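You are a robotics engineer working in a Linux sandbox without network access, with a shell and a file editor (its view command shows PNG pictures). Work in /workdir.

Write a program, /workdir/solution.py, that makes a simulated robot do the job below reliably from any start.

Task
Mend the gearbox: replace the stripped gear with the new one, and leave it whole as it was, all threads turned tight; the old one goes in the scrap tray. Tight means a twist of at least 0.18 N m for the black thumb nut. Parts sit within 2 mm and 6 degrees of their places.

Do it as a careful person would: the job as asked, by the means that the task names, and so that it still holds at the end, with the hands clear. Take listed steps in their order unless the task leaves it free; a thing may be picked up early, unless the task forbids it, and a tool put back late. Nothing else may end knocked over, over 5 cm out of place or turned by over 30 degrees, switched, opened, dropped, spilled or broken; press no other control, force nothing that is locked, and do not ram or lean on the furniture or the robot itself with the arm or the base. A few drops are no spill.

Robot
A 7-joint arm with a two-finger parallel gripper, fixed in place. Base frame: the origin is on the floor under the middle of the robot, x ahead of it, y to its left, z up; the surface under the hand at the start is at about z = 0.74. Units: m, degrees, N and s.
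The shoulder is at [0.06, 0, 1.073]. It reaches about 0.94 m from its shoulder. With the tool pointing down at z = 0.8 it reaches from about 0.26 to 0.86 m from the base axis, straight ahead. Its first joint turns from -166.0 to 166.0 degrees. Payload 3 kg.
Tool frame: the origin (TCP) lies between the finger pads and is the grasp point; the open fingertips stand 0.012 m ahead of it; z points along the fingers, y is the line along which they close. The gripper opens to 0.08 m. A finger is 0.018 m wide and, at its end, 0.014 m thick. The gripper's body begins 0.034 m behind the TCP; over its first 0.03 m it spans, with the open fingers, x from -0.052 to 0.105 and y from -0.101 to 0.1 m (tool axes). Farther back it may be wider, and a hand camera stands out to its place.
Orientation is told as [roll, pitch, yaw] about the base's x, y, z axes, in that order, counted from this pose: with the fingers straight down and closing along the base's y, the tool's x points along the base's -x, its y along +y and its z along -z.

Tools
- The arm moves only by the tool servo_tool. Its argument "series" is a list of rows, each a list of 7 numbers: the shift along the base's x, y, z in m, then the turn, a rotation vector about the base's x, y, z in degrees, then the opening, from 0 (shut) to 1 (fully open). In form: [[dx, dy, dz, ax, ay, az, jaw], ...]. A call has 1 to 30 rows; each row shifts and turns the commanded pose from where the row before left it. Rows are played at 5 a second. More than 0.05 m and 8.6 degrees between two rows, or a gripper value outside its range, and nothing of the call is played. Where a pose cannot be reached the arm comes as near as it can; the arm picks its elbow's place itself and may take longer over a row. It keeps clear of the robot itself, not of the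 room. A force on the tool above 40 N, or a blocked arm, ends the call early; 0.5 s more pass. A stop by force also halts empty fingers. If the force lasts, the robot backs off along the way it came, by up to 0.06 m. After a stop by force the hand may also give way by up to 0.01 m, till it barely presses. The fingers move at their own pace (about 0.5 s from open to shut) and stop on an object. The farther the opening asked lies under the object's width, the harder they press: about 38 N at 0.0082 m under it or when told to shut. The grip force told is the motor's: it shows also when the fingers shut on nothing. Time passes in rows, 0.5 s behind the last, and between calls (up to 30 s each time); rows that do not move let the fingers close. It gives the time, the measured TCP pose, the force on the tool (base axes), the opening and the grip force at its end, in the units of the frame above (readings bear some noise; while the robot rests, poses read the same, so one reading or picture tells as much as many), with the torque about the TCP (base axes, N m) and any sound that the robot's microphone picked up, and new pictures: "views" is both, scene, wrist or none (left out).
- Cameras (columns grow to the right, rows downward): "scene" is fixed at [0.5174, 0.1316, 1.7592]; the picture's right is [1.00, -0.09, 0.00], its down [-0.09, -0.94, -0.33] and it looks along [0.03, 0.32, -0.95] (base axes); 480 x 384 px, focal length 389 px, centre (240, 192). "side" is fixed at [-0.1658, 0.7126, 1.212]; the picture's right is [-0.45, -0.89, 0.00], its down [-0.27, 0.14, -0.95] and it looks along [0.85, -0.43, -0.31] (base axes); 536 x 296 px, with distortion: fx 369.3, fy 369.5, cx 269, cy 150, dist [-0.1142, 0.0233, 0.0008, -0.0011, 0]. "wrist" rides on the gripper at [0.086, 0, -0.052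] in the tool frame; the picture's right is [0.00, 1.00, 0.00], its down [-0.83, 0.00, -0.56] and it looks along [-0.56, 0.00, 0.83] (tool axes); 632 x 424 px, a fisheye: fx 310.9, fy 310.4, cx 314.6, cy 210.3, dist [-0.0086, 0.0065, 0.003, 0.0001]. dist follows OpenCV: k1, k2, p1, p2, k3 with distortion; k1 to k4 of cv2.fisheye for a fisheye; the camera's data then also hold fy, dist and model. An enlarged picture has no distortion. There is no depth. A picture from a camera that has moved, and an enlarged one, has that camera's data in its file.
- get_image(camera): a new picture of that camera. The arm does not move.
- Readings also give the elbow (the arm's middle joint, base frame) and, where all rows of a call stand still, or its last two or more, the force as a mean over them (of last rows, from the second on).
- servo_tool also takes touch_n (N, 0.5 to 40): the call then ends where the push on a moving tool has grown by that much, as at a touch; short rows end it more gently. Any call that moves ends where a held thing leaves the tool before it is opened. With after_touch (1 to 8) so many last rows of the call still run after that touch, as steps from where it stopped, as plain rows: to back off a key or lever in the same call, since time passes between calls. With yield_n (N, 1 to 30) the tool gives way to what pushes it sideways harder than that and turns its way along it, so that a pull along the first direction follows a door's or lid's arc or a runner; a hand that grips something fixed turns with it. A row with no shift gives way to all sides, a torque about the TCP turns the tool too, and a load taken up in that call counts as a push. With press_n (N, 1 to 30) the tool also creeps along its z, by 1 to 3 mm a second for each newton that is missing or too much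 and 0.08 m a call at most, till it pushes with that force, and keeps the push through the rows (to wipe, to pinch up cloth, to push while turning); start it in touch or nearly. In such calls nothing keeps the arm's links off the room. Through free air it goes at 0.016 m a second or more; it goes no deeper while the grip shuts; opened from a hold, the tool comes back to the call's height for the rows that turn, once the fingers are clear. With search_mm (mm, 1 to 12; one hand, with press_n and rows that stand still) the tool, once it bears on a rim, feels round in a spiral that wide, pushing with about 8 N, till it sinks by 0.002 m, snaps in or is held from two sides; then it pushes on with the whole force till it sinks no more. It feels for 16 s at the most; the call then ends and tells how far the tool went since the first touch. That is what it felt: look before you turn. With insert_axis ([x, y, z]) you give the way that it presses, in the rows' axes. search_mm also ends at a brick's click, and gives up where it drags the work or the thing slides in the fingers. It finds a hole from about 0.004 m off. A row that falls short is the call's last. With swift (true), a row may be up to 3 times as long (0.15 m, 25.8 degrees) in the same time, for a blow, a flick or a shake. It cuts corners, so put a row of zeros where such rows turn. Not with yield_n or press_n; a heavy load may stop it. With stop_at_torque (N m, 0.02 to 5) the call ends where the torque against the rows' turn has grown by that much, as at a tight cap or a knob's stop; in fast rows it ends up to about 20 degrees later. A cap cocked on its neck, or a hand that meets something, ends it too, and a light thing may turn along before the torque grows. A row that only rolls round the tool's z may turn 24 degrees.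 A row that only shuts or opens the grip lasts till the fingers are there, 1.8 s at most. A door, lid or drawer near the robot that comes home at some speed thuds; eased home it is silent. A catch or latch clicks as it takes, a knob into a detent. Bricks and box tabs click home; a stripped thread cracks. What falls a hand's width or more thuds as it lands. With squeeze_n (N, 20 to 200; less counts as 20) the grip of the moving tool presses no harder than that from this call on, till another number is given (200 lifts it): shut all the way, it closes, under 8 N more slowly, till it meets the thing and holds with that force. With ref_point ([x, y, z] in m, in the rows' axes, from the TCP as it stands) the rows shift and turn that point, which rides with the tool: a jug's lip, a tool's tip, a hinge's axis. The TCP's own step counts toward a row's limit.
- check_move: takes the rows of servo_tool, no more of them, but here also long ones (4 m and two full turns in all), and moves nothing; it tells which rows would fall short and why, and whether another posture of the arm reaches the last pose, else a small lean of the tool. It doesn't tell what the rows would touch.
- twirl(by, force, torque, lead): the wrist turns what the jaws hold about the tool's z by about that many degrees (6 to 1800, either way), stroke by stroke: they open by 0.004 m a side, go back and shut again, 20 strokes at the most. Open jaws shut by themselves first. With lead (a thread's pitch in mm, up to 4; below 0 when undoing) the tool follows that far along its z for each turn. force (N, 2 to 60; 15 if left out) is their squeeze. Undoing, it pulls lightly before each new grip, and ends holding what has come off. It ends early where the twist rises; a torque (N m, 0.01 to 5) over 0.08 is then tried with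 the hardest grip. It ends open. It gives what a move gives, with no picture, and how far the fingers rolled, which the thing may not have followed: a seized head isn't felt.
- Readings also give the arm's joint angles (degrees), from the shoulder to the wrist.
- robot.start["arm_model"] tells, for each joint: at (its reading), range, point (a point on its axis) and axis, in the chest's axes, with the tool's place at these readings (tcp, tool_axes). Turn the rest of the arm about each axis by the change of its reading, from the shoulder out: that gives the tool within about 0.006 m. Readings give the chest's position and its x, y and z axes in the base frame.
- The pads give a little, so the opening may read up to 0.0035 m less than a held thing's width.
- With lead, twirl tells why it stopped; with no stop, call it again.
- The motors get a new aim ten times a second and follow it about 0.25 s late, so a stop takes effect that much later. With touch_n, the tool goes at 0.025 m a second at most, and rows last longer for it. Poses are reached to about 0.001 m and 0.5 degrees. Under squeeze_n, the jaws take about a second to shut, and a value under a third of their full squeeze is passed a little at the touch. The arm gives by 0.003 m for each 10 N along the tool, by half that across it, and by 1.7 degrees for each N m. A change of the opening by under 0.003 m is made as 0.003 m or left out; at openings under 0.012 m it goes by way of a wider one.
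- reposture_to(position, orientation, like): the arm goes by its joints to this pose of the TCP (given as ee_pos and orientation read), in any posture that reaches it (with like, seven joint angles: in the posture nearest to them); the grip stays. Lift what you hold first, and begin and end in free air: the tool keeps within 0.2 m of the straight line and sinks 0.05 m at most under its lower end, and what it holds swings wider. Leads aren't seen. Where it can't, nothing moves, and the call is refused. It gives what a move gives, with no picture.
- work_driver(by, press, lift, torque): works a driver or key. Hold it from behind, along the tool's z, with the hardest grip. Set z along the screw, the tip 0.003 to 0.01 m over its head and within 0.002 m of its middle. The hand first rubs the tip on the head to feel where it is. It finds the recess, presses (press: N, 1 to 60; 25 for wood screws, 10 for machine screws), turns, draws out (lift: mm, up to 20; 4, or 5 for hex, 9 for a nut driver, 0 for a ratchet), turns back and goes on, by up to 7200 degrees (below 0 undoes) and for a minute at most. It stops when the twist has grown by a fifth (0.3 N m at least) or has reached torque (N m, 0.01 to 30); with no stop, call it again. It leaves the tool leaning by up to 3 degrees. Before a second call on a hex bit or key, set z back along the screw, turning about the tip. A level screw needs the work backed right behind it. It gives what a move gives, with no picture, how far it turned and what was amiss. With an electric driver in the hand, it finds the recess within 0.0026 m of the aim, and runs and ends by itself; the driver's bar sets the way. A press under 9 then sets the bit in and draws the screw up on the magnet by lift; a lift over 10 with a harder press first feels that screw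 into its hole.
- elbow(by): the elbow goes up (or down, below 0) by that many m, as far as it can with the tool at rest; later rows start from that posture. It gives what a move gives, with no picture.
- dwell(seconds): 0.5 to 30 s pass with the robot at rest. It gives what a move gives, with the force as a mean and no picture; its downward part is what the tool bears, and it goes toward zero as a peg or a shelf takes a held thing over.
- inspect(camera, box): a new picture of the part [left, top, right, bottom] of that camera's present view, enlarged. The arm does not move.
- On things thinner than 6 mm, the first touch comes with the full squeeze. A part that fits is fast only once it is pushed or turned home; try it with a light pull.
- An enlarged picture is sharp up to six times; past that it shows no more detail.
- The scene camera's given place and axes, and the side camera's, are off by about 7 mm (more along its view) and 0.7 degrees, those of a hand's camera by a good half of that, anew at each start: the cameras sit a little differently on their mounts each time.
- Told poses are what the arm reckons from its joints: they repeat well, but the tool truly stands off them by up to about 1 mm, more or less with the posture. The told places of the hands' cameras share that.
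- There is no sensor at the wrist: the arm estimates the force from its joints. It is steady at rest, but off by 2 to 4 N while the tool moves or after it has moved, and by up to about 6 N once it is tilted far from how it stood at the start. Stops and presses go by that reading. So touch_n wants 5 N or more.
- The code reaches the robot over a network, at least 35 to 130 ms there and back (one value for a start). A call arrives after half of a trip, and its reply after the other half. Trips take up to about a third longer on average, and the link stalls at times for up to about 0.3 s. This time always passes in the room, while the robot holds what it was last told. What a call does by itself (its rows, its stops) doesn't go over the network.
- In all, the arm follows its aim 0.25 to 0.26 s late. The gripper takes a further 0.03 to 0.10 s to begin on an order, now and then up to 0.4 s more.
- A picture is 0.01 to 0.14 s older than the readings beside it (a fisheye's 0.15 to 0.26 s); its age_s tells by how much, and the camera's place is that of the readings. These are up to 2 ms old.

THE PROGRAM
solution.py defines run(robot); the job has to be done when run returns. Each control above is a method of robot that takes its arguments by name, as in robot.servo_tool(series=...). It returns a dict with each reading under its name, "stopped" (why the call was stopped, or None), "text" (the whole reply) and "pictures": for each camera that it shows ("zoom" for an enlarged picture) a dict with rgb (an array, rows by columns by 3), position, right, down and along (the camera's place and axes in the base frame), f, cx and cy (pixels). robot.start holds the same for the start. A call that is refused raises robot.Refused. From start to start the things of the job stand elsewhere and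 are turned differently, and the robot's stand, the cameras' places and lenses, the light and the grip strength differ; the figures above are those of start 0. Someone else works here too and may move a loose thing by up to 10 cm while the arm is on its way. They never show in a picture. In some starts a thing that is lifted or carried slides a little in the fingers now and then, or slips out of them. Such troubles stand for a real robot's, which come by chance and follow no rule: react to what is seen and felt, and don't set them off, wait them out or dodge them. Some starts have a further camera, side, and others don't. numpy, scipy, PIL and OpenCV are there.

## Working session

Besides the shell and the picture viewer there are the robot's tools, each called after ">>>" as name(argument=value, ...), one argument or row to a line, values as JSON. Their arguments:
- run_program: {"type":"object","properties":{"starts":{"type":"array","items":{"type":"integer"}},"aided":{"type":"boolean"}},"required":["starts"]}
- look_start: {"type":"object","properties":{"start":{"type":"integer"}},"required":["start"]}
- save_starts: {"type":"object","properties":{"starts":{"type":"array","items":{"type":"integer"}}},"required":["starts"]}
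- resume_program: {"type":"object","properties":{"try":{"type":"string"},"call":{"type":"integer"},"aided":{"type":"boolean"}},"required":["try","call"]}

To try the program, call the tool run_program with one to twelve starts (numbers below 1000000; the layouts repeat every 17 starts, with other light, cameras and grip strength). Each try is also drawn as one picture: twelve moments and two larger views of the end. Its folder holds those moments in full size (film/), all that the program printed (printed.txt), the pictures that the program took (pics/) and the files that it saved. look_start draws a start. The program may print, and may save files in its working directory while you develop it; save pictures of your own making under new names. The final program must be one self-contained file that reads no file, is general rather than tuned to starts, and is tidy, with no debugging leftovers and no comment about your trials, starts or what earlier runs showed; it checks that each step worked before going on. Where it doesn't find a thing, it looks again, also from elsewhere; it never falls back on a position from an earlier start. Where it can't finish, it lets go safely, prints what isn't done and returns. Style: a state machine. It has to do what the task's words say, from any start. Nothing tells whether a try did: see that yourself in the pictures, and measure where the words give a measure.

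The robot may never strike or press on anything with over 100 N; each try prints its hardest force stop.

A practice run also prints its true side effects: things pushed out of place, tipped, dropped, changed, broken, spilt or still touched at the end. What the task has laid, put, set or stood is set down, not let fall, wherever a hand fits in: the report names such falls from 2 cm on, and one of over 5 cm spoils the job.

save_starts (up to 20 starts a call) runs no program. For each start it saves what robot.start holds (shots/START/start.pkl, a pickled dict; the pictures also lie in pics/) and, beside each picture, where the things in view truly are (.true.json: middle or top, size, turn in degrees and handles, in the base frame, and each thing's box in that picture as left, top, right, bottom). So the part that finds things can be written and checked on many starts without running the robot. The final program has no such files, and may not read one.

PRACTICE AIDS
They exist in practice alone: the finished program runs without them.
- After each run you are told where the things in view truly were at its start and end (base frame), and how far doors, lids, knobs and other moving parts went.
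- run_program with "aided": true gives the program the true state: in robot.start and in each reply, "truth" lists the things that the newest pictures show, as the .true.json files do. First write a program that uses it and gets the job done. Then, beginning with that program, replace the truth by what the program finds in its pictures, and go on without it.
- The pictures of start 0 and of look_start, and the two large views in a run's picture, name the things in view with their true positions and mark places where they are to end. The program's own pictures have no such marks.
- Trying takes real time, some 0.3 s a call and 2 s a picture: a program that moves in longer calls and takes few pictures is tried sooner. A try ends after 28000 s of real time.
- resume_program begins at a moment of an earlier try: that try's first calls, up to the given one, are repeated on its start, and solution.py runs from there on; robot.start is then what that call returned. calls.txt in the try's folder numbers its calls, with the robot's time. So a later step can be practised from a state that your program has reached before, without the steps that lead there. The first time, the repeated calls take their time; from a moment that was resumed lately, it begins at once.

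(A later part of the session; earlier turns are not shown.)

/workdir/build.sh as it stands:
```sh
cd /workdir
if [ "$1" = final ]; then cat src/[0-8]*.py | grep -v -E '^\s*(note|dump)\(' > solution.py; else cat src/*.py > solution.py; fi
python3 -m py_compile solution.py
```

```bash
cd /workdir && cat src/00_head.py src/50_arm.py
```

```text
"""Mend the gearbox: take it apart, scrap the stripped gear, build it up with the new one.

Lengths are in metres and angles in degrees, in the robot's base frame unless said otherwise.
"""
from contextlib import suppress
from dataclasses import dataclass, field, replace
from functools import cached_property
from itertools import permutations, product

import cv2
import numpy as np
from scipy import ndimage
from scipy.spatial.transform import Rotation

MM = 0.001
EAST, NORTH, UP = np.eye(3)


# ---------------------------------------------------------------------------------- geometry

def turn(vector):
    """Matrix of a rotation vector in degrees."""
    return Rotation.from_rotvec(np.asarray(vector, float), degrees=True).as_matrix()


def wrap(angle):
    return (angle + 180.0) % 360.0 - 180.0


def nearer_way(yaw, wanted):
    """Of a yaw and its opposite, the one nearer to what is wanted."""
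    return min((yaw, yaw + 180.0), key=lambda way: abs(wrap(way - wanted)))


def unit(vector):
    return vector / (np.linalg.norm(vector, axis=-1, keepdims=True) + 1e-12)


def heading(angle):
    return np.array([np.cos(np.radians(angle)), np.sin(np.radians(angle)), 0.0])


def bearing(vector):
    return float(np.degrees(np.arctan2(vector[1], vector[0])))


def tilt_of(axes):
    return np.degrees(np.arccos(np.clip(axes[..., 2, 2], -1, 1)))


def apart(a, b):
    """Distance between two points as seen from above."""
    return float(np.hypot(a[0] - b[0], a[1] - b[1]))


def steps(reach, step):
    """Evenly spaced numbers that reach equally far below and above zero."""
    count = int(round(reach / step))
    return np.arange(-count, count + 1) * step


def grid(first, along_first, second, along_second):
    """Shifts on a grid spanned by two directions."""
    return (np.multiply.outer(along_first, first)[:, None] + np.multiply.outer(along_second, second)).reshape(-1, 3)


def level_shifts(reach, step):
    return grid(EAST, steps(reach, step), NORTH, steps(reach, step))


def length_along(corners):
    return np.append(0.0, np.cumsum(np.linalg.norm(np.diff(corners, axis=0), axis=1) + 1e-9))


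def spread_along(corners, count):
    """Evenly spaced points on the line through the corners, the last of them at its end."""
    lengths = length_along(corners)
    wanted = np.linspace(0.0, lengths[-1], count + 1)[1:]
    return np.column_stack([np.interp(wanted, lengths, values) for values in np.transpose(corners)])


class Pose:
    """A rigid frame: its origin, and its axes as columns."""

    def __init__(self, origin=(0, 0, 0), axes=np.eye(3)):
        self.origin = np.array(origin, float)
        self.axes = np.array(axes, float)

    @classmethod
    def level(cls, origin, yaw=0.0):
        return cls(origin, turn([0, 0, yaw]))

    def __call__(self, points):
        return np.asarray(points, float) @ self.axes.T + self.origin

    def __matmul__(self, other):
        return Pose(self(other.origin), self.axes @ other.axes)

    def inverse(self):
        return Pose(-self.axes.T @ self.origin, self.axes.T)

    def local(self, points):
        return (np.asarray(points, float) - self.origin) @ self.axes

    def moved(self, step):
        """This frame after a shift and a turn (six numbers) in its own axes."""
        return self @ Pose(step[:3], turn(step[3:]))

    def shifted(self, vector):
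        return Pose(self.origin + vector, self.axes)

    def twist_to(self, other):
        """The rotation vector that turns this frame into the other."""
        return Rotation.from_matrix(other.axes @ self.axes.T).as_rotvec(degrees=True)

    @property
    def yaw(self):
        return bearing(self.axes[:, 0])

    @property
    def tilt(self):
        return float(tilt_of(self.axes))



# ---------------------------------------------------------------------------------- the arm

DOWN = np.diag([-1.0, 1.0, -1.0])       # the tool's axes with the fingers straight down
FULL_OPENING = 0.08
FINGERTIP = 0.012
WRIST_REACH = 0.705                     # shoulder to wrist, with the elbow still a little bent
WRIST_GIVE = 1.7                        # degrees for each N m
ROLL_MIDDLE, ROLL_SWING = -50.0, 135.0  # the used part of the last joint's range
READY_JOINTS = (-10.0, 0.0, 135.0, 0.0, 55.0, ROLL_MIDDLE)      # from the second on: elbow up, tool down


class Trouble(Exception):
    """A step did not work out as it should."""


class Shortfall(Trouble):
    """The arm could not get to a pose from the posture it was in."""


def tool_pose(position, yaw, lean=0.0):
    """The tool turned by `yaw`, its fingers leaning by `lean` towards the camera's side."""
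    return Pose(position, turn([0, 0, yaw]) @ turn([0, lean, 0]) @ DOWN)


def tool_yaw(pose):
    return bearing(pose.axes[:, 1]) - 90.0


def block(xs, ys, z, spacing=0.008):
    """Points spread over a level rectangle."""
    spans = [np.linspace(low, high, int(np.ceil((high - low) / spacing)) + 1) for low, high in (xs, ys)]
    return grid(EAST, spans[0], NORTH, spans[1]) + z * UP


# The sides of the hand that face the work, in the tool's frame.
FINGER = np.concatenate([block((-0.009, 0.009), (0.0, 0.014), z) for z in (FINGERTIP, 0.0)]
                        + [block((-0.01, 0.01), (0.014, 0.027), -0.012)])
HAND_BODY = np.concatenate([
    block((-0.022, 0.022), (-0.103, 0.103), -0.034), block((-0.03, 0.03), (-0.103, 0.103), -0.1),
    block((0.07, 0.108), (-0.015, 0.015), -0.044), block((0.02, 0.07), (-0.008, 0.008), -0.06),
    block((-0.053, -0.028), (-0.035, 0.035), -0.04), block((-0.065, 0.065), (-0.08, 0.08), -0.115, 0.015),
    block((-0.055, 0.055), (-0.055, 0.055), -0.3, 0.03)])
WRIST_UNDERSIDE = block((-0.06, 0.06), (-0.06, 0.06), -0.06, 0.015)


def finger_points(opening):
    finger = FINGER + opening / 2 * NORTH
    return np.concatenate([finger, finger * [1, -1, 1]])


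def quantised(values, step=1e-4):
    """Rows rounded as the robot rounds them, without losing any of their sum."""
    totals = np.round(np.cumsum(values, 0) / step) * step
    return np.diff(totals, axis=0, prepend=0.0)


class Arm:
    """Moves the tool, keeps track of where it was told to be, and takes the pictures."""

    def __init__(self, robot):
        self.robot = robot
        self.reading = robot.start
        self.model = robot.start["arm_model"]
        self.chest = Pose(robot.start["chest position"], np.transpose(robot.start["chest axes"]))
        self.shoulder = self.chest(self.model["point"][0])
        self.aim = self.tool
        self.jaw = min(FULL_OPENING, self.opening)
        self.wrist_view = View(robot.start["pictures"]["wrist"])
        self.camera_seat = self.tool.inverse() @ self.wrist_view.told
        self.mount = np.zeros(6)

    # readings and geometry

    @property
    def tool(self):
        axes = Rotation.from_euler("xyz", self.reading["orientation"], degrees=True).as_matrix()
        return Pose(self.reading["ee_pos"], axes @ DOWN)

    @property
    def opening(self):
        return self.reading["opening"]

    @property
    def force(self):
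        return np.array(self.reading.get("mean force") or self.reading["wrist_force"], float)

    @property
    def roll(self):
        return self.roll_at(self.aim, self.reading["joint angles"][6])

    def azimuth(self, position):
        return bearing(np.subtract(position, self.shoulder))

    def distance(self, points):
        return np.linalg.norm((points - self.shoulder)[..., :2], axis=-1)

    def roll_at(self, pose, near=ROLL_MIDDLE):
        """About where the last joint stands with the tool at this pose."""
        return near + wrap(self.azimuth(pose.origin) - tool_yaw(pose) - near)

    def yaws_at(self, point):
        return self.azimuth(point) - ROLL_MIDDLE - steps(ROLL_SWING - 15.0, 15.0)

    def wrist_at(self, pose):
        fingers = pose.axes[:, 2]
        flange = pose.origin - 0.207 * fingers - self.shoulder
        return self.shoulder + flange - 0.088 * unit(flange - (flange @ fingers) * fingers)

    def overreach(self, pose):
        return max(0.0, float(np.linalg.norm(self.wrist_at(pose) - self.shoulder)) - WRIST_REACH)

    def underside(self, pose, opening):
        """Points on the fingers, the hand and the wrist; the last two are kept further from things."""
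        return np.concatenate([pose(finger_points(opening)), pose(HAND_BODY) - 0.008 * UP,
                               self.wrist_at(pose) + WRIST_UNDERSIDE])

    def tool_for(self, joints):
        pose = Pose(self.model["tcp"], np.transpose(self.model["tool_axes"]))
        for k in reversed(range(7)):
            point = np.array(self.model["point"][k])
            axes = turn(unit(np.array(self.model["axis"][k])) * (joints[k] - self.model["at"][k]))
            pose = Pose(point - axes @ point, axes) @ pose
        return self.chest @ pose

    # moving

    def call(self, name, **arguments):
        self.reading = getattr(self.robot, name)(**arguments)
        return self.reading

    def play(self, rows, **options):
        """Plays rows of shift, turn and opening in metres; tells why they were stopped, if they were."""
        rows = np.array(rows, float)
        rows[:, :3] = quantised(rows[:, :3])
        for first in range(0, len(rows), 30):
            part = rows[first:first + 30]
            series = np.column_stack([part[:, :6], np.clip(part[:, 6] / FULL_OPENING, 0, 1)])
            reply = self.call("servo_tool", series=series.tolist(), views="none", **options)
            self.jaw = part[-1, 6]
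            if reply["stopped"]:
                self.aim = self.tool
                return reply["stopped"].split(";")[0]
            if "out of reach" in reply["text"]:
                self.aim = self.tool
                raise Shortfall("the arm fell short of its aim")
            for row in part:
                self.aim = Pose(self.aim.origin + row[:3], turn(row[3:6]) @ self.aim.axes)
        return None

    def play_freely(self, rows, **options):
        stopped = self.play(rows, **options)
        if stopped:
            raise Trouble(f"the arm was {stopped}")

    def still(self, count=1, jaw=None):
        return [[0, 0, 0, 0, 0, 0, self.jaw if jaw is None else jaw]] * count

    def line_to(self, goal, count):
        """Poses from the aim to the goal, the last joint turning inside its range."""
        start = self.aim
        spin = wrap(self.azimuth(goal.origin) - self.azimuth(start.origin)) - (self.roll_at(goal) - self.roll)
        spun = Pose(axes=turn([0, 0, spin]) @ start.axes)
        rest = spun.axes.T @ spun.twist_to(goal)
        count = max(count, int(np.ceil((abs(spin) + np.linalg.norm(rest)) / 8.0)), 1)
        return [Pose(start.origin + part * (goal.origin - start.origin),
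                     turn([0, 0, part * spin]) @ start.axes @ turn(part * rest))
                for part in np.arange(1, count + 1) / count]

    def follow(self, poses, rest=0, jaw=None):
        jaw = self.jaw if jaw is None else jaw
        rows = [[*(pose.origin - last.origin), *last.twist_to(pose), jaw]
                for last, pose in zip([self.aim] + poses, poses)]
        self.play_freely(rows + self.still(rest, jaw))

    def move(self, goal, step=0.03, rest=0, jaw=None):
        """A straight move through free air."""
        self.follow(self.line_to(goal, int(np.ceil(np.linalg.norm(goal.origin - self.aim.origin) / step))), rest, jaw)

    def rise(self, height, step=0.01, rest=0, jaw=None):
        count = max(1, int(np.ceil(abs(height) / step)))
        self.follow([self.aim.shifted(height * k / count * UP) for k in range(1, count + 1)], rest, jaw)

    def settle(self, goal, tolerance=0.5 * MM):
        """Takes out what the tool still lacks of a pose that it was sent to."""
        for _ in range(2):
            lack, twist = goal.origin - self.tool.origin, self.tool.twist_to(goal)
            if np.hypot(*lack[:2]) < tolerance and np.linalg.norm(twist) < 0.8:
                break
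            if np.linalg.norm(lack) > 0.02 or np.linalg.norm(twist) > 8.0:
                self.aim = self.tool
                raise Trouble("the tool did not get where it was sent")
            self.play_freely([[*0.8 * lack, *0.6 * twist, self.jaw]] + self.still())

    def feel_down(self, depth, beyond=0.0, push=6.0):
        """Sinks by `depth`, and creeps on by at most `beyond`; tells whether something was touched on the way."""
        brisk, rows = max(0.0, depth - 3.0 * MM), []
        for length, step in [(brisk, 2.5 * MM), (max(1.0 * MM, depth + beyond - brisk), 1.0 * MM)]:
            count = int(np.ceil(length / step))
            rows += [[0, 0, -length / max(count, 1), 0, 0, 0, self.jaw]] * count
        return bool(self.play(rows, touch_n=push))

    def open(self, width):
        self.play(self.still(1, width))

    def shut(self, squeeze):
        if self.play(self.still(1, 0.0), squeeze_n=squeeze):
            self.play(self.still(1, 0.0))

    def release_twist(self, width):
        """Opens; the drop in torque and the spring of the wrist tell the clockwise twist that the fingers held."""
        moment, yaw = self.reading["moment"][2], tool_yaw(self.tool)
        self.open(width)
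        note("twist", moment - self.reading["moment"][2], wrap(yaw - tool_yaw(self.tool)) / WRIST_GIVE)
        return (moment - self.reading["moment"][2] + wrap(yaw - tool_yaw(self.tool)) / WRIST_GIVE) / 2

    def roll_rows(self, angle, rise=0.0, step=23.9):
        """Rows that turn the tool about its own axis, anticlockwise as seen from above."""
        count = max(1, int(np.ceil(abs(angle) / step)))
        upward = -self.aim.axes[:, 2]
        return [[*upward * rise / count, *upward * angle / count, self.jaw]] * count

    def regrip(self, width, angle):
        """Opens, turns back and shuts again."""
        turning = [row[:6] + [width] for row in self.roll_rows(angle)]
        self.play_freely(self.still(1, width) + turning + self.still(1, width) + self.still(1, 0.0))

    def lift_elbow(self):
        """The elbow wanders sideways as the wrist turns; this brings it back on top."""
        side = heading(self.azimuth(self.tool.origin) + 90.0)
        if abs((self.reading["elbow"] - self.shoulder) @ side) > 0.04:
            self.call("elbow", by=0.15)

    def reposture(self, joints):
        """Goes to a posture by the joints; tells whether there was a way."""
        pose = self.tool_for(joints)
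        angles = Rotation.from_matrix(pose.axes @ DOWN).as_euler("xyz", degrees=True)
        try:
            self.call("reposture_to", position=pose.origin.tolist(), orientation=angles.tolist(), like=list(joints))
        except self.robot.Refused:
            return False
        self.aim = self.tool
        return True

    def take_posture(self, azimuth):
        """Goes to the ready posture, high over the bench; an arm that lies round its mast stretches up first."""
        if self.aim.origin[2] < BENCH_HEIGHT + 0.22:
            with suppress(Shortfall):
                self.rise(BENCH_HEIGHT + 0.24 - self.aim.origin[2], step=0.03)
        first, second, third, _, fifth, _, last = self.reading["joint angles"]
        detour = [(first, second, third, 85.0, fifth, 40.0, last),
                  (first, -20.0, third, 35.0, fifth, 0.0, last),
                  (azimuth, -20.0, 0.0, 35.0, 0.0, 0.0, ROLL_MIDDLE),
                  (azimuth, -15.0, 0.0, 85.0, 0.0, 30.0, ROLL_MIDDLE)]
        while not self.reposture((azimuth, *READY_JOINTS)):
            if not detour:
                raise Trouble("the arm finds no way into its working posture")
            self.reposture(detour.pop(0))

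    # looking

    def finger_screens(self):
        offset = self.opening / MM / 2
        return [(self.tool, Prism(1.0, low, high, y=side * (offset + out + 7), stretch=(8.5, 6.0)))
                for side in (-1, 1) for low, high, out in [(-7.0, 12.5, 0), (-34.0, -7.0, 9)]]

    def view(self, name, picture):
        return View(picture, self.mount if name == "wrist" else np.zeros(6))

    def picture(self, name):
        return self.view(name, self.robot.get_image(camera=name)["pictures"][name])

    def enlarged(self, name, view, camera, point, radius):
        """The surroundings of a point, enlarged from the camera that took `view` and now stands at `camera`."""
        size = np.array(view.rgb.shape[1::-1])
        half = view.lens["f"] * np.arctan2(radius, np.linalg.norm(point - camera.origin))
        half = int(np.clip(half, size[0] / 12 + 1, size[1] / 2))
        u, v = (int(c) for c in np.clip(view.project(point, camera), half, size - half))
        reply = self.robot.inspect(camera=name, box=[u - half, v - half, u + half, v + half])
        return self.view(name, reply["pictures"]["zoom"])

    def close_up(self, point, radius):
        return self.enlarged("wrist", self.wrist_view, (self.tool @ self.camera_seat).moved(self.mount), point, radius)
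```

```bash
cd /workdir && sh build.sh final && wc -l solution.py && awk 'length>120' solution.py; python3 tmp/unused.py; grep -n -i -E 'note\(|dump\(|INJECT|start [0-9]|run [0-9]|open\(.*\.(txt|pkl|json)' solution.py | head
```

```text
2029 solution.py
unused in is_yellow {'bright'}
unused in is_orange {'bright'}
unused in is_red {'bright'}
unused in is_blue {'bright'}
1163:    def take_note(self, part, pose):
1726:        self.site.take_note(part, best.pose)
```

```bash
cd /workdir && cat src/55_parts.py src/56_site.py src/58_sight.py
```

```text
# ---------------------------------------------------------------------------------- the parts

SEATED, HELD, LOOSE, SCRAPPED = "on the gearbox", "in the hand", "on the bench", "in the tray"
ASTRAY, LOST = "lying astray", "not found"
PITCH, THREAD_LENGTH = 1.0 * MM, 6.0 * MM


def is_yellow(red, yellow, bright):
    return (yellow > 0.25) & (red > -0.08) & (red < 0.3)


def is_orange(red, yellow, bright):
    return (yellow > 0.22) & (red > 0.3)


def is_red(red, yellow, bright):
    return (yellow < 0.22) & (red > 0.35)


def is_blue(red, yellow, bright):
    return (yellow < -0.35) & (red < -0.25)


def is_dark(red, yellow, bright):
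    return (yellow < 0.0) & (yellow > -0.45) & (np.abs(red + 0.1) < 0.2) & ((bright < -0.6) | (yellow < -0.17))


def is_beige(red, yellow, bright):
    return (yellow < -0.04) & (yellow > -0.3) & (red < 0.0) & (bright > -0.6)


@dataclass(eq=False)
class Part:
    name: str
    shape: Shape
    bulk: Prism                     # the room it takes up
    colour: object                  # tells its tints from others
    width: float = 0.0              # where the fingers take it
    grip_height: float = 0.0        # the tool's height over its underside
    seat_at: tuple = (0.0, 0.0)     # along the plate and over the plate's underside, in mm
    pin_top: float = SHAFT_TOP      # the top of what it is put on, in mm over the plate's underside
    place: str = SEATED
    pose: Pose = None
    seat: Pose = None
    unscrewed: float = 0.0          # for a nut: how far its thread is undone, as a length
    tight: bool = True

    @property
    def is_round(self):
        return not any(self.bulk.stretch)

    @property
    def size(self):
        return tuple(2 * (self.bulk.radius + stretch) * MM for stretch in self.bulk.stretch)

    @property
    def centre(self):
        return self.shape.height / 2 * UP

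    @property
    def middle(self):
        return self.pose(self.centre)

    @property
    def grip_point(self):
        return self.pose.origin + self.grip_height * UP

    @cached_property
    def hull(self):
        solids = self.shape.smooth.solids
        return np.concatenate([body.rim(z, 5.0)[:, 0] for body in solids for z in (body.low, body.high)]) * MM

    @cached_property
    def core(self):
        """Points well inside the part."""
        cores = [replace(body, radius=0.65 * body.radius) for body in self.shape.solids]
        return np.concatenate([body.rim((body.low + body.high) / 2, 12.0)[:, 0] for body in cores]) * MM

    @property
    def solids(self):
        """What the part consists of, as (pose, prism)."""
        prisms = [TRAY_FLOOR, *TRAY_WALLS] if self.shape is TRAY else self.shape.smooth.solids
        return [(self.pose, prism) for prism in prisms]

    @property
    def bodies(self):
        """Upright bodies that take up the room of the part as it lies."""
        if self.pose.tilt < 8.0:
            return self.solids
        heights = (self.pose(self.hull)[:, 2] - self.middle[2]) / MM
        return [(Pose.level(self.middle, self.pose.yaw), replace(self.bulk, low=heights.min(), high=heights.max()))]

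    def toppled(self, tilt):
        """How far from upright the part is at a tilt; some parts stand as well on their heads."""
        return np.minimum(tilt, 180.0 - tilt) if self.shape in (SPACER, PLATE) else tilt

    def unrighted(self, tilt):
        """A cost for letting the part go at a tilt: it should either tip upright, or be laid as it will rest."""
        tilt, lying = self.toppled(tilt), self.shape.lying_tilt
        return 0.7 * tilt + (tilt > lying / 2 + 3.0) * (15.0 + 3.0 * np.abs(tilt - lying))

    def ways_to_lie(self, yaw):
        """Poses on a level floor, with the middle over the origin."""
        if self.is_round:
            tilts = np.arange(0.0, 91.0 if self.shape is SPACER else 181.0, 15.0)
            turns = [turn(tilt * heading(side)) for tilt in tilts
                     for side in np.linspace(0, 360, max(1, round(24 * np.sin(np.radians(tilt)))), endpoint=False)]
        else:
            turns = [turn([0, 0, yaw + half + skew]) @ turn([0, slope, 0]) @ turn([roll, 0, 0])
                     for half, skew, slope, roll in product((0, 180), steps(10, 2.5), steps(28, 7), steps(40, 20))]
        return [Pose([*-(axes @ self.centre)[:2], -(self.hull @ axes[2]).min()], axes) for axes in turns]


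def make_parts():
    nuts = [Part(f"{side} thumb nut", NUT, Prism(13.0, 0.0, 14.0), is_dark, 0.0255, 0.0145, (x, 8.0), STUD_TOP)
            for side, x in zip(("left", "right"), STUDS)]
    plate = Part("top plate", PLATE, PLATE_BODY, is_red, 0.034, 0.0135, (0.0, 0.0), STUD_TOP)
    double = Part("double gear", DOUBLE, Prism(23.0, 0.0, 29.0), is_dark, 0.0155, 0.029, (DOUBLE_SHAFT, -30.0))
    spacer = Part("spacer", SPACER, Prism(7.0, 0.0, 9.0), is_blue, 0.0135, 0.0135, (OUTPUT_SHAFT, -10.0))
    old, new = (Part(name, GEAR, Prism(26.0, 0.0, 20.0), colour, 0.0155, 0.022, (OUTPUT_SHAFT, -30.0), place=place)
                for name, colour, place in [("stripped gear", is_beige, SEATED), ("new gear", is_yellow, LOST)])
    tray = Part("scrap tray", TRAY, TRAY_BODY, is_orange, place=LOST)
    return nuts, plate, double, spacer, old, new, tray


# ---------------------------------------------------------------------------------- the workplace

class Workplace:
    """What is known of the gearbox, of the bench round it and of the things on both."""

    def __init__(self):
        self.nuts, self.plate, self.double, self.spacer, self.old, self.new, self.tray = make_parts()
        self.things = [*self.nuts, self.plate, self.double, self.spacer, self.old, self.new, self.tray]
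        self.box = self.bench = None
        self.chart = self.clutter = self.furniture = None

    def set_gearbox(self, box):
        self.box, self.bench = box, box.shifted(-PLATE_SEAT * UP)
        for part in self.things:
            part.pose = part.seat = box @ Pose([part.seat_at[0] * MM, 0, part.seat_at[1] * MM])

    def others(self, part):
        """The other things whose places are known."""
        return [thing for thing in self.things if thing is not part and thing.place not in (HELD, LOST)]

    @property
    def fixtures(self):
        return [(self.box, body) for body in [BOARD, BASE, *LIPS, *UPRIGHTS]]

    def terrain(self, without=None):
        bodies = [body for thing in self.others(without) for body in thing.bodies]
        return Terrain(self.chart, self.clutter, self.fixtures + bodies)

    def solids(self, without):
        return self.fixtures + [solid for thing in self.others(without) for solid in thing.solids]

    def screens(self, part):
        """What may stand between a camera and a part."""
        return [(self.box, body) for body in UPRIGHTS] + [
            (other.pose, body) for other in self.others(part) if other.place == SEATED for body in other.shape.solids]

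    # reading a chart

    def enter(self, chart):
        self.chart = chart
        self.locate()
        known = [self.covered([(thing.pose, thing.bulk)], 0.008) for thing in self.things if thing.place == LOOSE]
        self.clutter = chart.clutter(np.any([self.gearbox_cells(BOARD)] + known, 0))
        if self.furniture is None:
            self.furniture = ndimage.binary_dilation(self.clutter > 0, iterations=3)

    def covered(self, bodies, margin):
        return np.any([self.chart.covered(pose, body, margin) for pose, body in bodies], 0)

    def gearbox_cells(self, *more):
        return self.covered([(self.box, body) for body in [*SUPERSTRUCTURE, *more]], 0.005)

    def patches(self, thing):
        """Patches of a thing's colour, with how ill their size fits it if it stands upright."""
        ignored = np.zeros_like(self.chart.seen)
        if thing.colour in (is_dark, is_beige):
            ignored = self.gearbox_cells() | self.furniture
        return [(pose, max(abs(side - size) / (0.008 + 0.2 * size) for side, size in zip(sides, thing.size)))
                for pose, *sides in self.chart.patches(thing.colour, thing.shape.height / 2, ignored)]

    def locate(self):
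        """Gives each thing on the bench the patch of its colour and size nearest to where it was."""
        sought = [thing for thing in self.things if thing.place == LOOSE
                  or (thing.place == LOST and (thing is self.tray or self.furniture is None))]
        pairs = [(apart(pose.origin, thing.pose.origin) + 0.05 * misfit, thing, pose)
                 for thing in sought for pose, misfit in self.patches(thing) if misfit < 1.3]
        for thing in sought:
            thing.place = LOST
        for _, thing, pose in sorted(pairs, key=lambda pair: pair[0]):
            taken = any(apart(other.pose.origin, pose.origin) < 0.01
                        for other in sought if other.place == LOOSE and other.colour == thing.colour)
            if thing.place == LOST and not taken:
                if thing is self.tray and self.old.place == SCRAPPED:
                    self.old.pose = self.old.pose.shifted(pose.origin - thing.pose.origin)
                thing.place, thing.pose = LOOSE, pose

    def likely_spots(self, part):
        """Where to look for a missing part: at patches of its colour, and where a chart would not show it."""
        last = Pose.level([*part.middle[:2], self.bench.origin[2]], part.pose.yaw)
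        known = [other for other in self.others(part) if other is not self.tray and other.place != SEATED]
        patches = [(pose, misfit) for pose, misfit in self.patches(part) if misfit < 4.0
                   and all(other.bulk.gap(other.pose.local(pose.origin) / MM) > 2.0 for other in known)]
        patches = sorted(patches, key=lambda patch: apart(patch[0].origin, last.origin) + 0.1 * patch[1])[:4]
        hidden = [self.bench @ Pose([x, y, 0]) for x, y in product((-0.07, 0.0, 0.07), (-0.022, 0.022))]
        hidden.sort(key=lambda pose: apart(pose.origin, last.origin))
        return ([pose for pose, misfit in patches if misfit < 1.3] + [last]
                + [pose for pose, misfit in patches if misfit >= 1.3] + hidden)

    def take_note(self, part, pose):
        """Tells from its pose where a part has got to."""
        part.pose = pose
        middle, height = part.middle, self.bench.local(pose(part.hull))[:, 2].min()
        self.clutter[self.covered(part.bodies, 0.014) & ~self.furniture] = 0.0
        level = part.toppled(pose.tilt) < 8.0
        raised = middle[2] - part.seat(part.centre)[2]
        on_pin = level and apart(middle, part.seat.origin) < 3.0 * MM
        if on_pin and part in self.nuts and 2.5 * MM < raised < THREAD_LENGTH + 3.0 * MM:
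            part.place, part.tight, part.unscrewed = SEATED, False, min(raised, THREAD_LENGTH)
            part.pose = part.seat.shifted(part.unscrewed * UP)
        elif on_pin and abs(raised) <= 2.5 * MM and (part.is_round or abs(wrap(pose.yaw - part.seat.yaw)) < 5.0):
            part.place, part.pose, part.unscrewed = SEATED, part.seat, 0.0
        elif part is self.old and self.in_tray(middle):
            part.place = SCRAPPED
        elif level and height < 2.5 * MM and self.terrain(without=part).room_at(middle) > part.size[1] / 2:
            part.place, part.pose = LOOSE, Pose.level([*middle[:2], self.bench.origin[2]], pose.yaw)
        else:
            part.place = ASTRAY

    def in_tray(self, point):
        local = self.tray.pose.local(point) / MM
        return self.tray.place == LOOSE and TRAY_BODY.gap(local) < -15.0 and local[2] < TRAY_BODY.high + 4.0

    def bar(self, spot, radius=0.02):
        """Notes that something unknown stands at a spot."""
        self.clutter[np.linalg.norm(self.chart.points - spot, axis=-1) < radius] = 0.03


# ---------------------------------------------------------------------------------- looking at parts

GOOD_FIT = 0.45
CLEAR_FIT = 0.72                # for the tray, whose plain outline half fits even when it has been moved


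class Sight:
    """Measures things with the camera on the hand."""

    def __init__(self, arm, site, hand):
        self.arm, self.site, self.hand = arm, site, hand

    def screens(self, part):
        screens = self.arm.finger_screens() + self.site.screens(part)
        if self.hand.part not in (None, part):
            screens += [(self.hand.pose, body) for body in self.hand.part.shape.solids]
        return screens

    def calibrate(self, views, fits, height=None):
        """Fits the camera's seat and the gearbox to all views together; `height` is the plate's, if it was felt."""
        rows = np.concatenate([np.hstack([np.eye(3), -view.told.axes]) for view in views] + [0.1 * np.eye(6)[3:]])
        wanted = np.concatenate([fit.pose.origin for fit in fits] + [np.zeros(3)])
        if height is not None:
            rows, wanted = np.vstack([rows, 100 * np.eye(6)[2]]), np.append(wanted, 100 * height)
        solution = np.linalg.lstsq(rows, wanted, rcond=None)[0]
        fit = refine(views, CLOSED_TOP, Pose.level(solution[:3], fits[-1].pose.yaw),
                     [0.003, 0.003, 0.003 * (height is None), 0, 0, 1], np.array([2, 1.5, 1, 0.7, 0.5, 0.5]) * MM,
                     mount=np.append(solution[3:], np.zeros(3)), mount_spread=[0.005] * 3 + [0.5] * 3)
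        note("calib", fit.pose.origin, fit.pose.yaw, fit.mount, fit.quality)
        if fit.quality < GOOD_FIT:
            raise Trouble("the views of the gearbox do not agree")
        self.arm.mount = fit.mount
        return fit.pose

    def look_at(self, part, reach, give=0.0, least=GOOD_FIT):
        """Measures a thing that stands level near where it is thought to be; tells whether it is there."""
        site, screens = self.site, self.screens(part)
        view = self.arm.close_up(part.middle, 0.575 * part.size[0] + reach + 0.004)
        halves = (0, 180) if part is site.plate and part.place == LOOSE else (0,)
        coarseness = (0.7 if part.is_round else 1.2 if part is site.plate else 2.5) * MM
        skews = [0.0] if part.is_round else steps(8.0, 1.5)
        spread = [0.004 - give, 0.004 - give, give, 0, 0, 0 if part.is_round else 2]
        fits = [match(view, part.shape, [part.pose.moved([0, 0, 0, 0, 0, half + skew]) for skew in skews],
                      level_shifts(reach, coarseness), spread, screens, coarseness) for half in halves]
        fit = max(fits, key=lambda fit: fit.quality)
        note("look", part.name, (fit.pose.origin - part.pose.origin) / MM, fit.pose.origin, *[f.quality for f in fits])
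        dump("look", view=view, shape=part.name, guess=part.pose, fit=fit, screens=screens, tool=self.arm.tool, box=site.box)
        if fit.quality > least:
            part.pose = fit.pose
        return fit.quality > least

    def look_in_hand(self):
        """Measures how the carried part sits between the fingers; tells whether it was made out."""
        hand, part, tool = self.hand, self.hand.part, self.arm.tool
        hand.check_hold()
        view = self.arm.close_up(hand.pose(part.centre), part.size[0] / 2 + 0.012)
        tilts = steps(12.0, 4.0) if part.is_round else steps(8.0, 1.0)
        poses = [tool @ Pose(axes=turn([0, tilt, 0])) @ hand.held for tilt in tilts]
        shifts = grid(tool.axes[:, 0], steps(0.01, 0.7 * MM), tool.axes[:, 2], steps(0.01, 0.7 * MM))
        spread = [0.004, 0.001, 0.004, 0.7, 4.0, 0 if part.is_round else 0.7]
        fit = match(view, part.shape, poses, shifts, spread, self.screens(part))
        seen = tool.inverse() @ fit.pose
        note("hand", part.name, (seen.origin - hand.held.origin) / MM, seen.origin / MM, seen.axes[:, 2], fit.quality)
        dump("hand", view=view, shape=part.name, guess=hand.pose, fit=fit, screens=self.screens(part), tool=tool)
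        if fit.quality < GOOD_FIT:
            return False
        if part.is_round:
            axis = seen.axes[:, 2]
            across = unit(np.cross(NORTH, axis))
            seen.axes = np.column_stack([across, np.cross(axis, across), axis])
        hand.held = seen
        return True

    def viewpoints(self, point, distance):
        """Three poses of the tool that show a point from all round; for a far point they lean towards it."""
        azimuth = self.arm.azimuth(point)
        for lean in (0.0, 10.0, 20.0, 30.0, 40.0):
            slant = Pose(point, turn(-lean * heading(azimuth + 90)))
            rolls = ROLL_MIDDLE + (120.0 - lean) * np.array([-1, 0, 1])
            poses = [slant @ tool_pose(distance * UP, azimuth - roll) for roll in rolls]
            if not any(self.arm.overreach(pose) for pose in poses):
                return poses if self.arm.roll < ROLL_MIDDLE else poses[::-1]
        raise Trouble("the place is out of reach")

    def examine(self, part, spot, reach=0.03):
        """Looks for a part near a spot on the bench, however it may lie; gives the best fit."""
        site = self.site
        terrain = site.terrain()
        pile = terrain.tops_near(spot.origin + level_shifts(reach + 0.01, 0.01)).max()
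        point, views = spot.origin + (0.01 + min(pile, 0.05) / 2) * UP, []
        for pose in self.viewpoints(point, 0.06 + part.size[0] / 2):
            self.hand.hover(self.hand.drawn_in(pose, terrain), 0.0, jaw=FULL_OPENING)
            views.append(self.arm.close_up(point, part.size[0] / 2 + reach + 0.015))
        masks = [site.chart.mask(view, part.colour) for view in views]
        fit = find_part(views, masks, part, spot, reach, min(pile, 0.07), site.solids(part), site.screens(part))
        note("examine", part.name, site.box.local(spot.origin), site.box.local(fit.pose(part.centre)), "tilt", fit.pose.tilt, fit.quality)
        dump("examine", views=views, wood=site.chart.wood, shape=part.name, spot=spot, reach=reach, pile=pile, fit=fit, box=site.box, screens=site.screens(part), others=[(o.name, o.place, o.pose) for o in site.others(part)])
        return fit


def find_part(views, masks, part, spot, reach, pile, solids, screens):
    """Tries all ways in which a part can lie near a spot, on the bench or on things up to `pile` high."""
    shape, cell = part.shape.smooth, np.clip(part.size[0] / 25, 1.0 * MM, 2.0 * MM)
    poses = [pose.shifted(spot.origin) for pose in part.ways_to_lie(spot.yaw)]
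    first, last = np.array([-reach, -reach, -2.0 * MM]), np.array([reach, reach, pile + 4.0 * MM])
    extent = np.concatenate([pose(part.hull) for pose in poses])
    volume = Volume(views, masks, extent.min(0) + first - 2 * cell, extent.max(0) + last + 2 * cell, cell)
    volume.colour[within(volume.points, solids)] = -2.0
    tries = []
    for pose in poses:
        shift, score = volume.best_shift(shape, part.core, pose, first, last)
        tries.append((score, pose.shifted(shift)))
    tries.sort(key=lambda pair: -pair[0])
    spread = [0.003, 0.003, 0.003, 8.0, 8.0, 0 if part.is_round else 3.0]
    reaches = np.array([1.5, 1.0, 0.7, 0.5, 0.5]) * cell
    fits = [refine(views, shape, pose, spread, reaches, screens) for _, pose in tries[:6]]
    for fit in fits:
        colour = np.mean([sample(mask, view.project(fit.pose(part.core))[None]) for view, mask in zip(views, masks)])
        if colour < 0.3 or within(fit.pose(part.hull), solids, 2.0).mean() > 0.08:
            fit.quality = 0.0
    return max(fits, key=lambda fit: fit.quality * sum(
        shape.evidence(shape.outline(fit.pose, view.camera.origin, screens)) for view in views))
```

```bash
cd /workdir && cp solution.py old/final_039.py
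```

```text
(no output)
```

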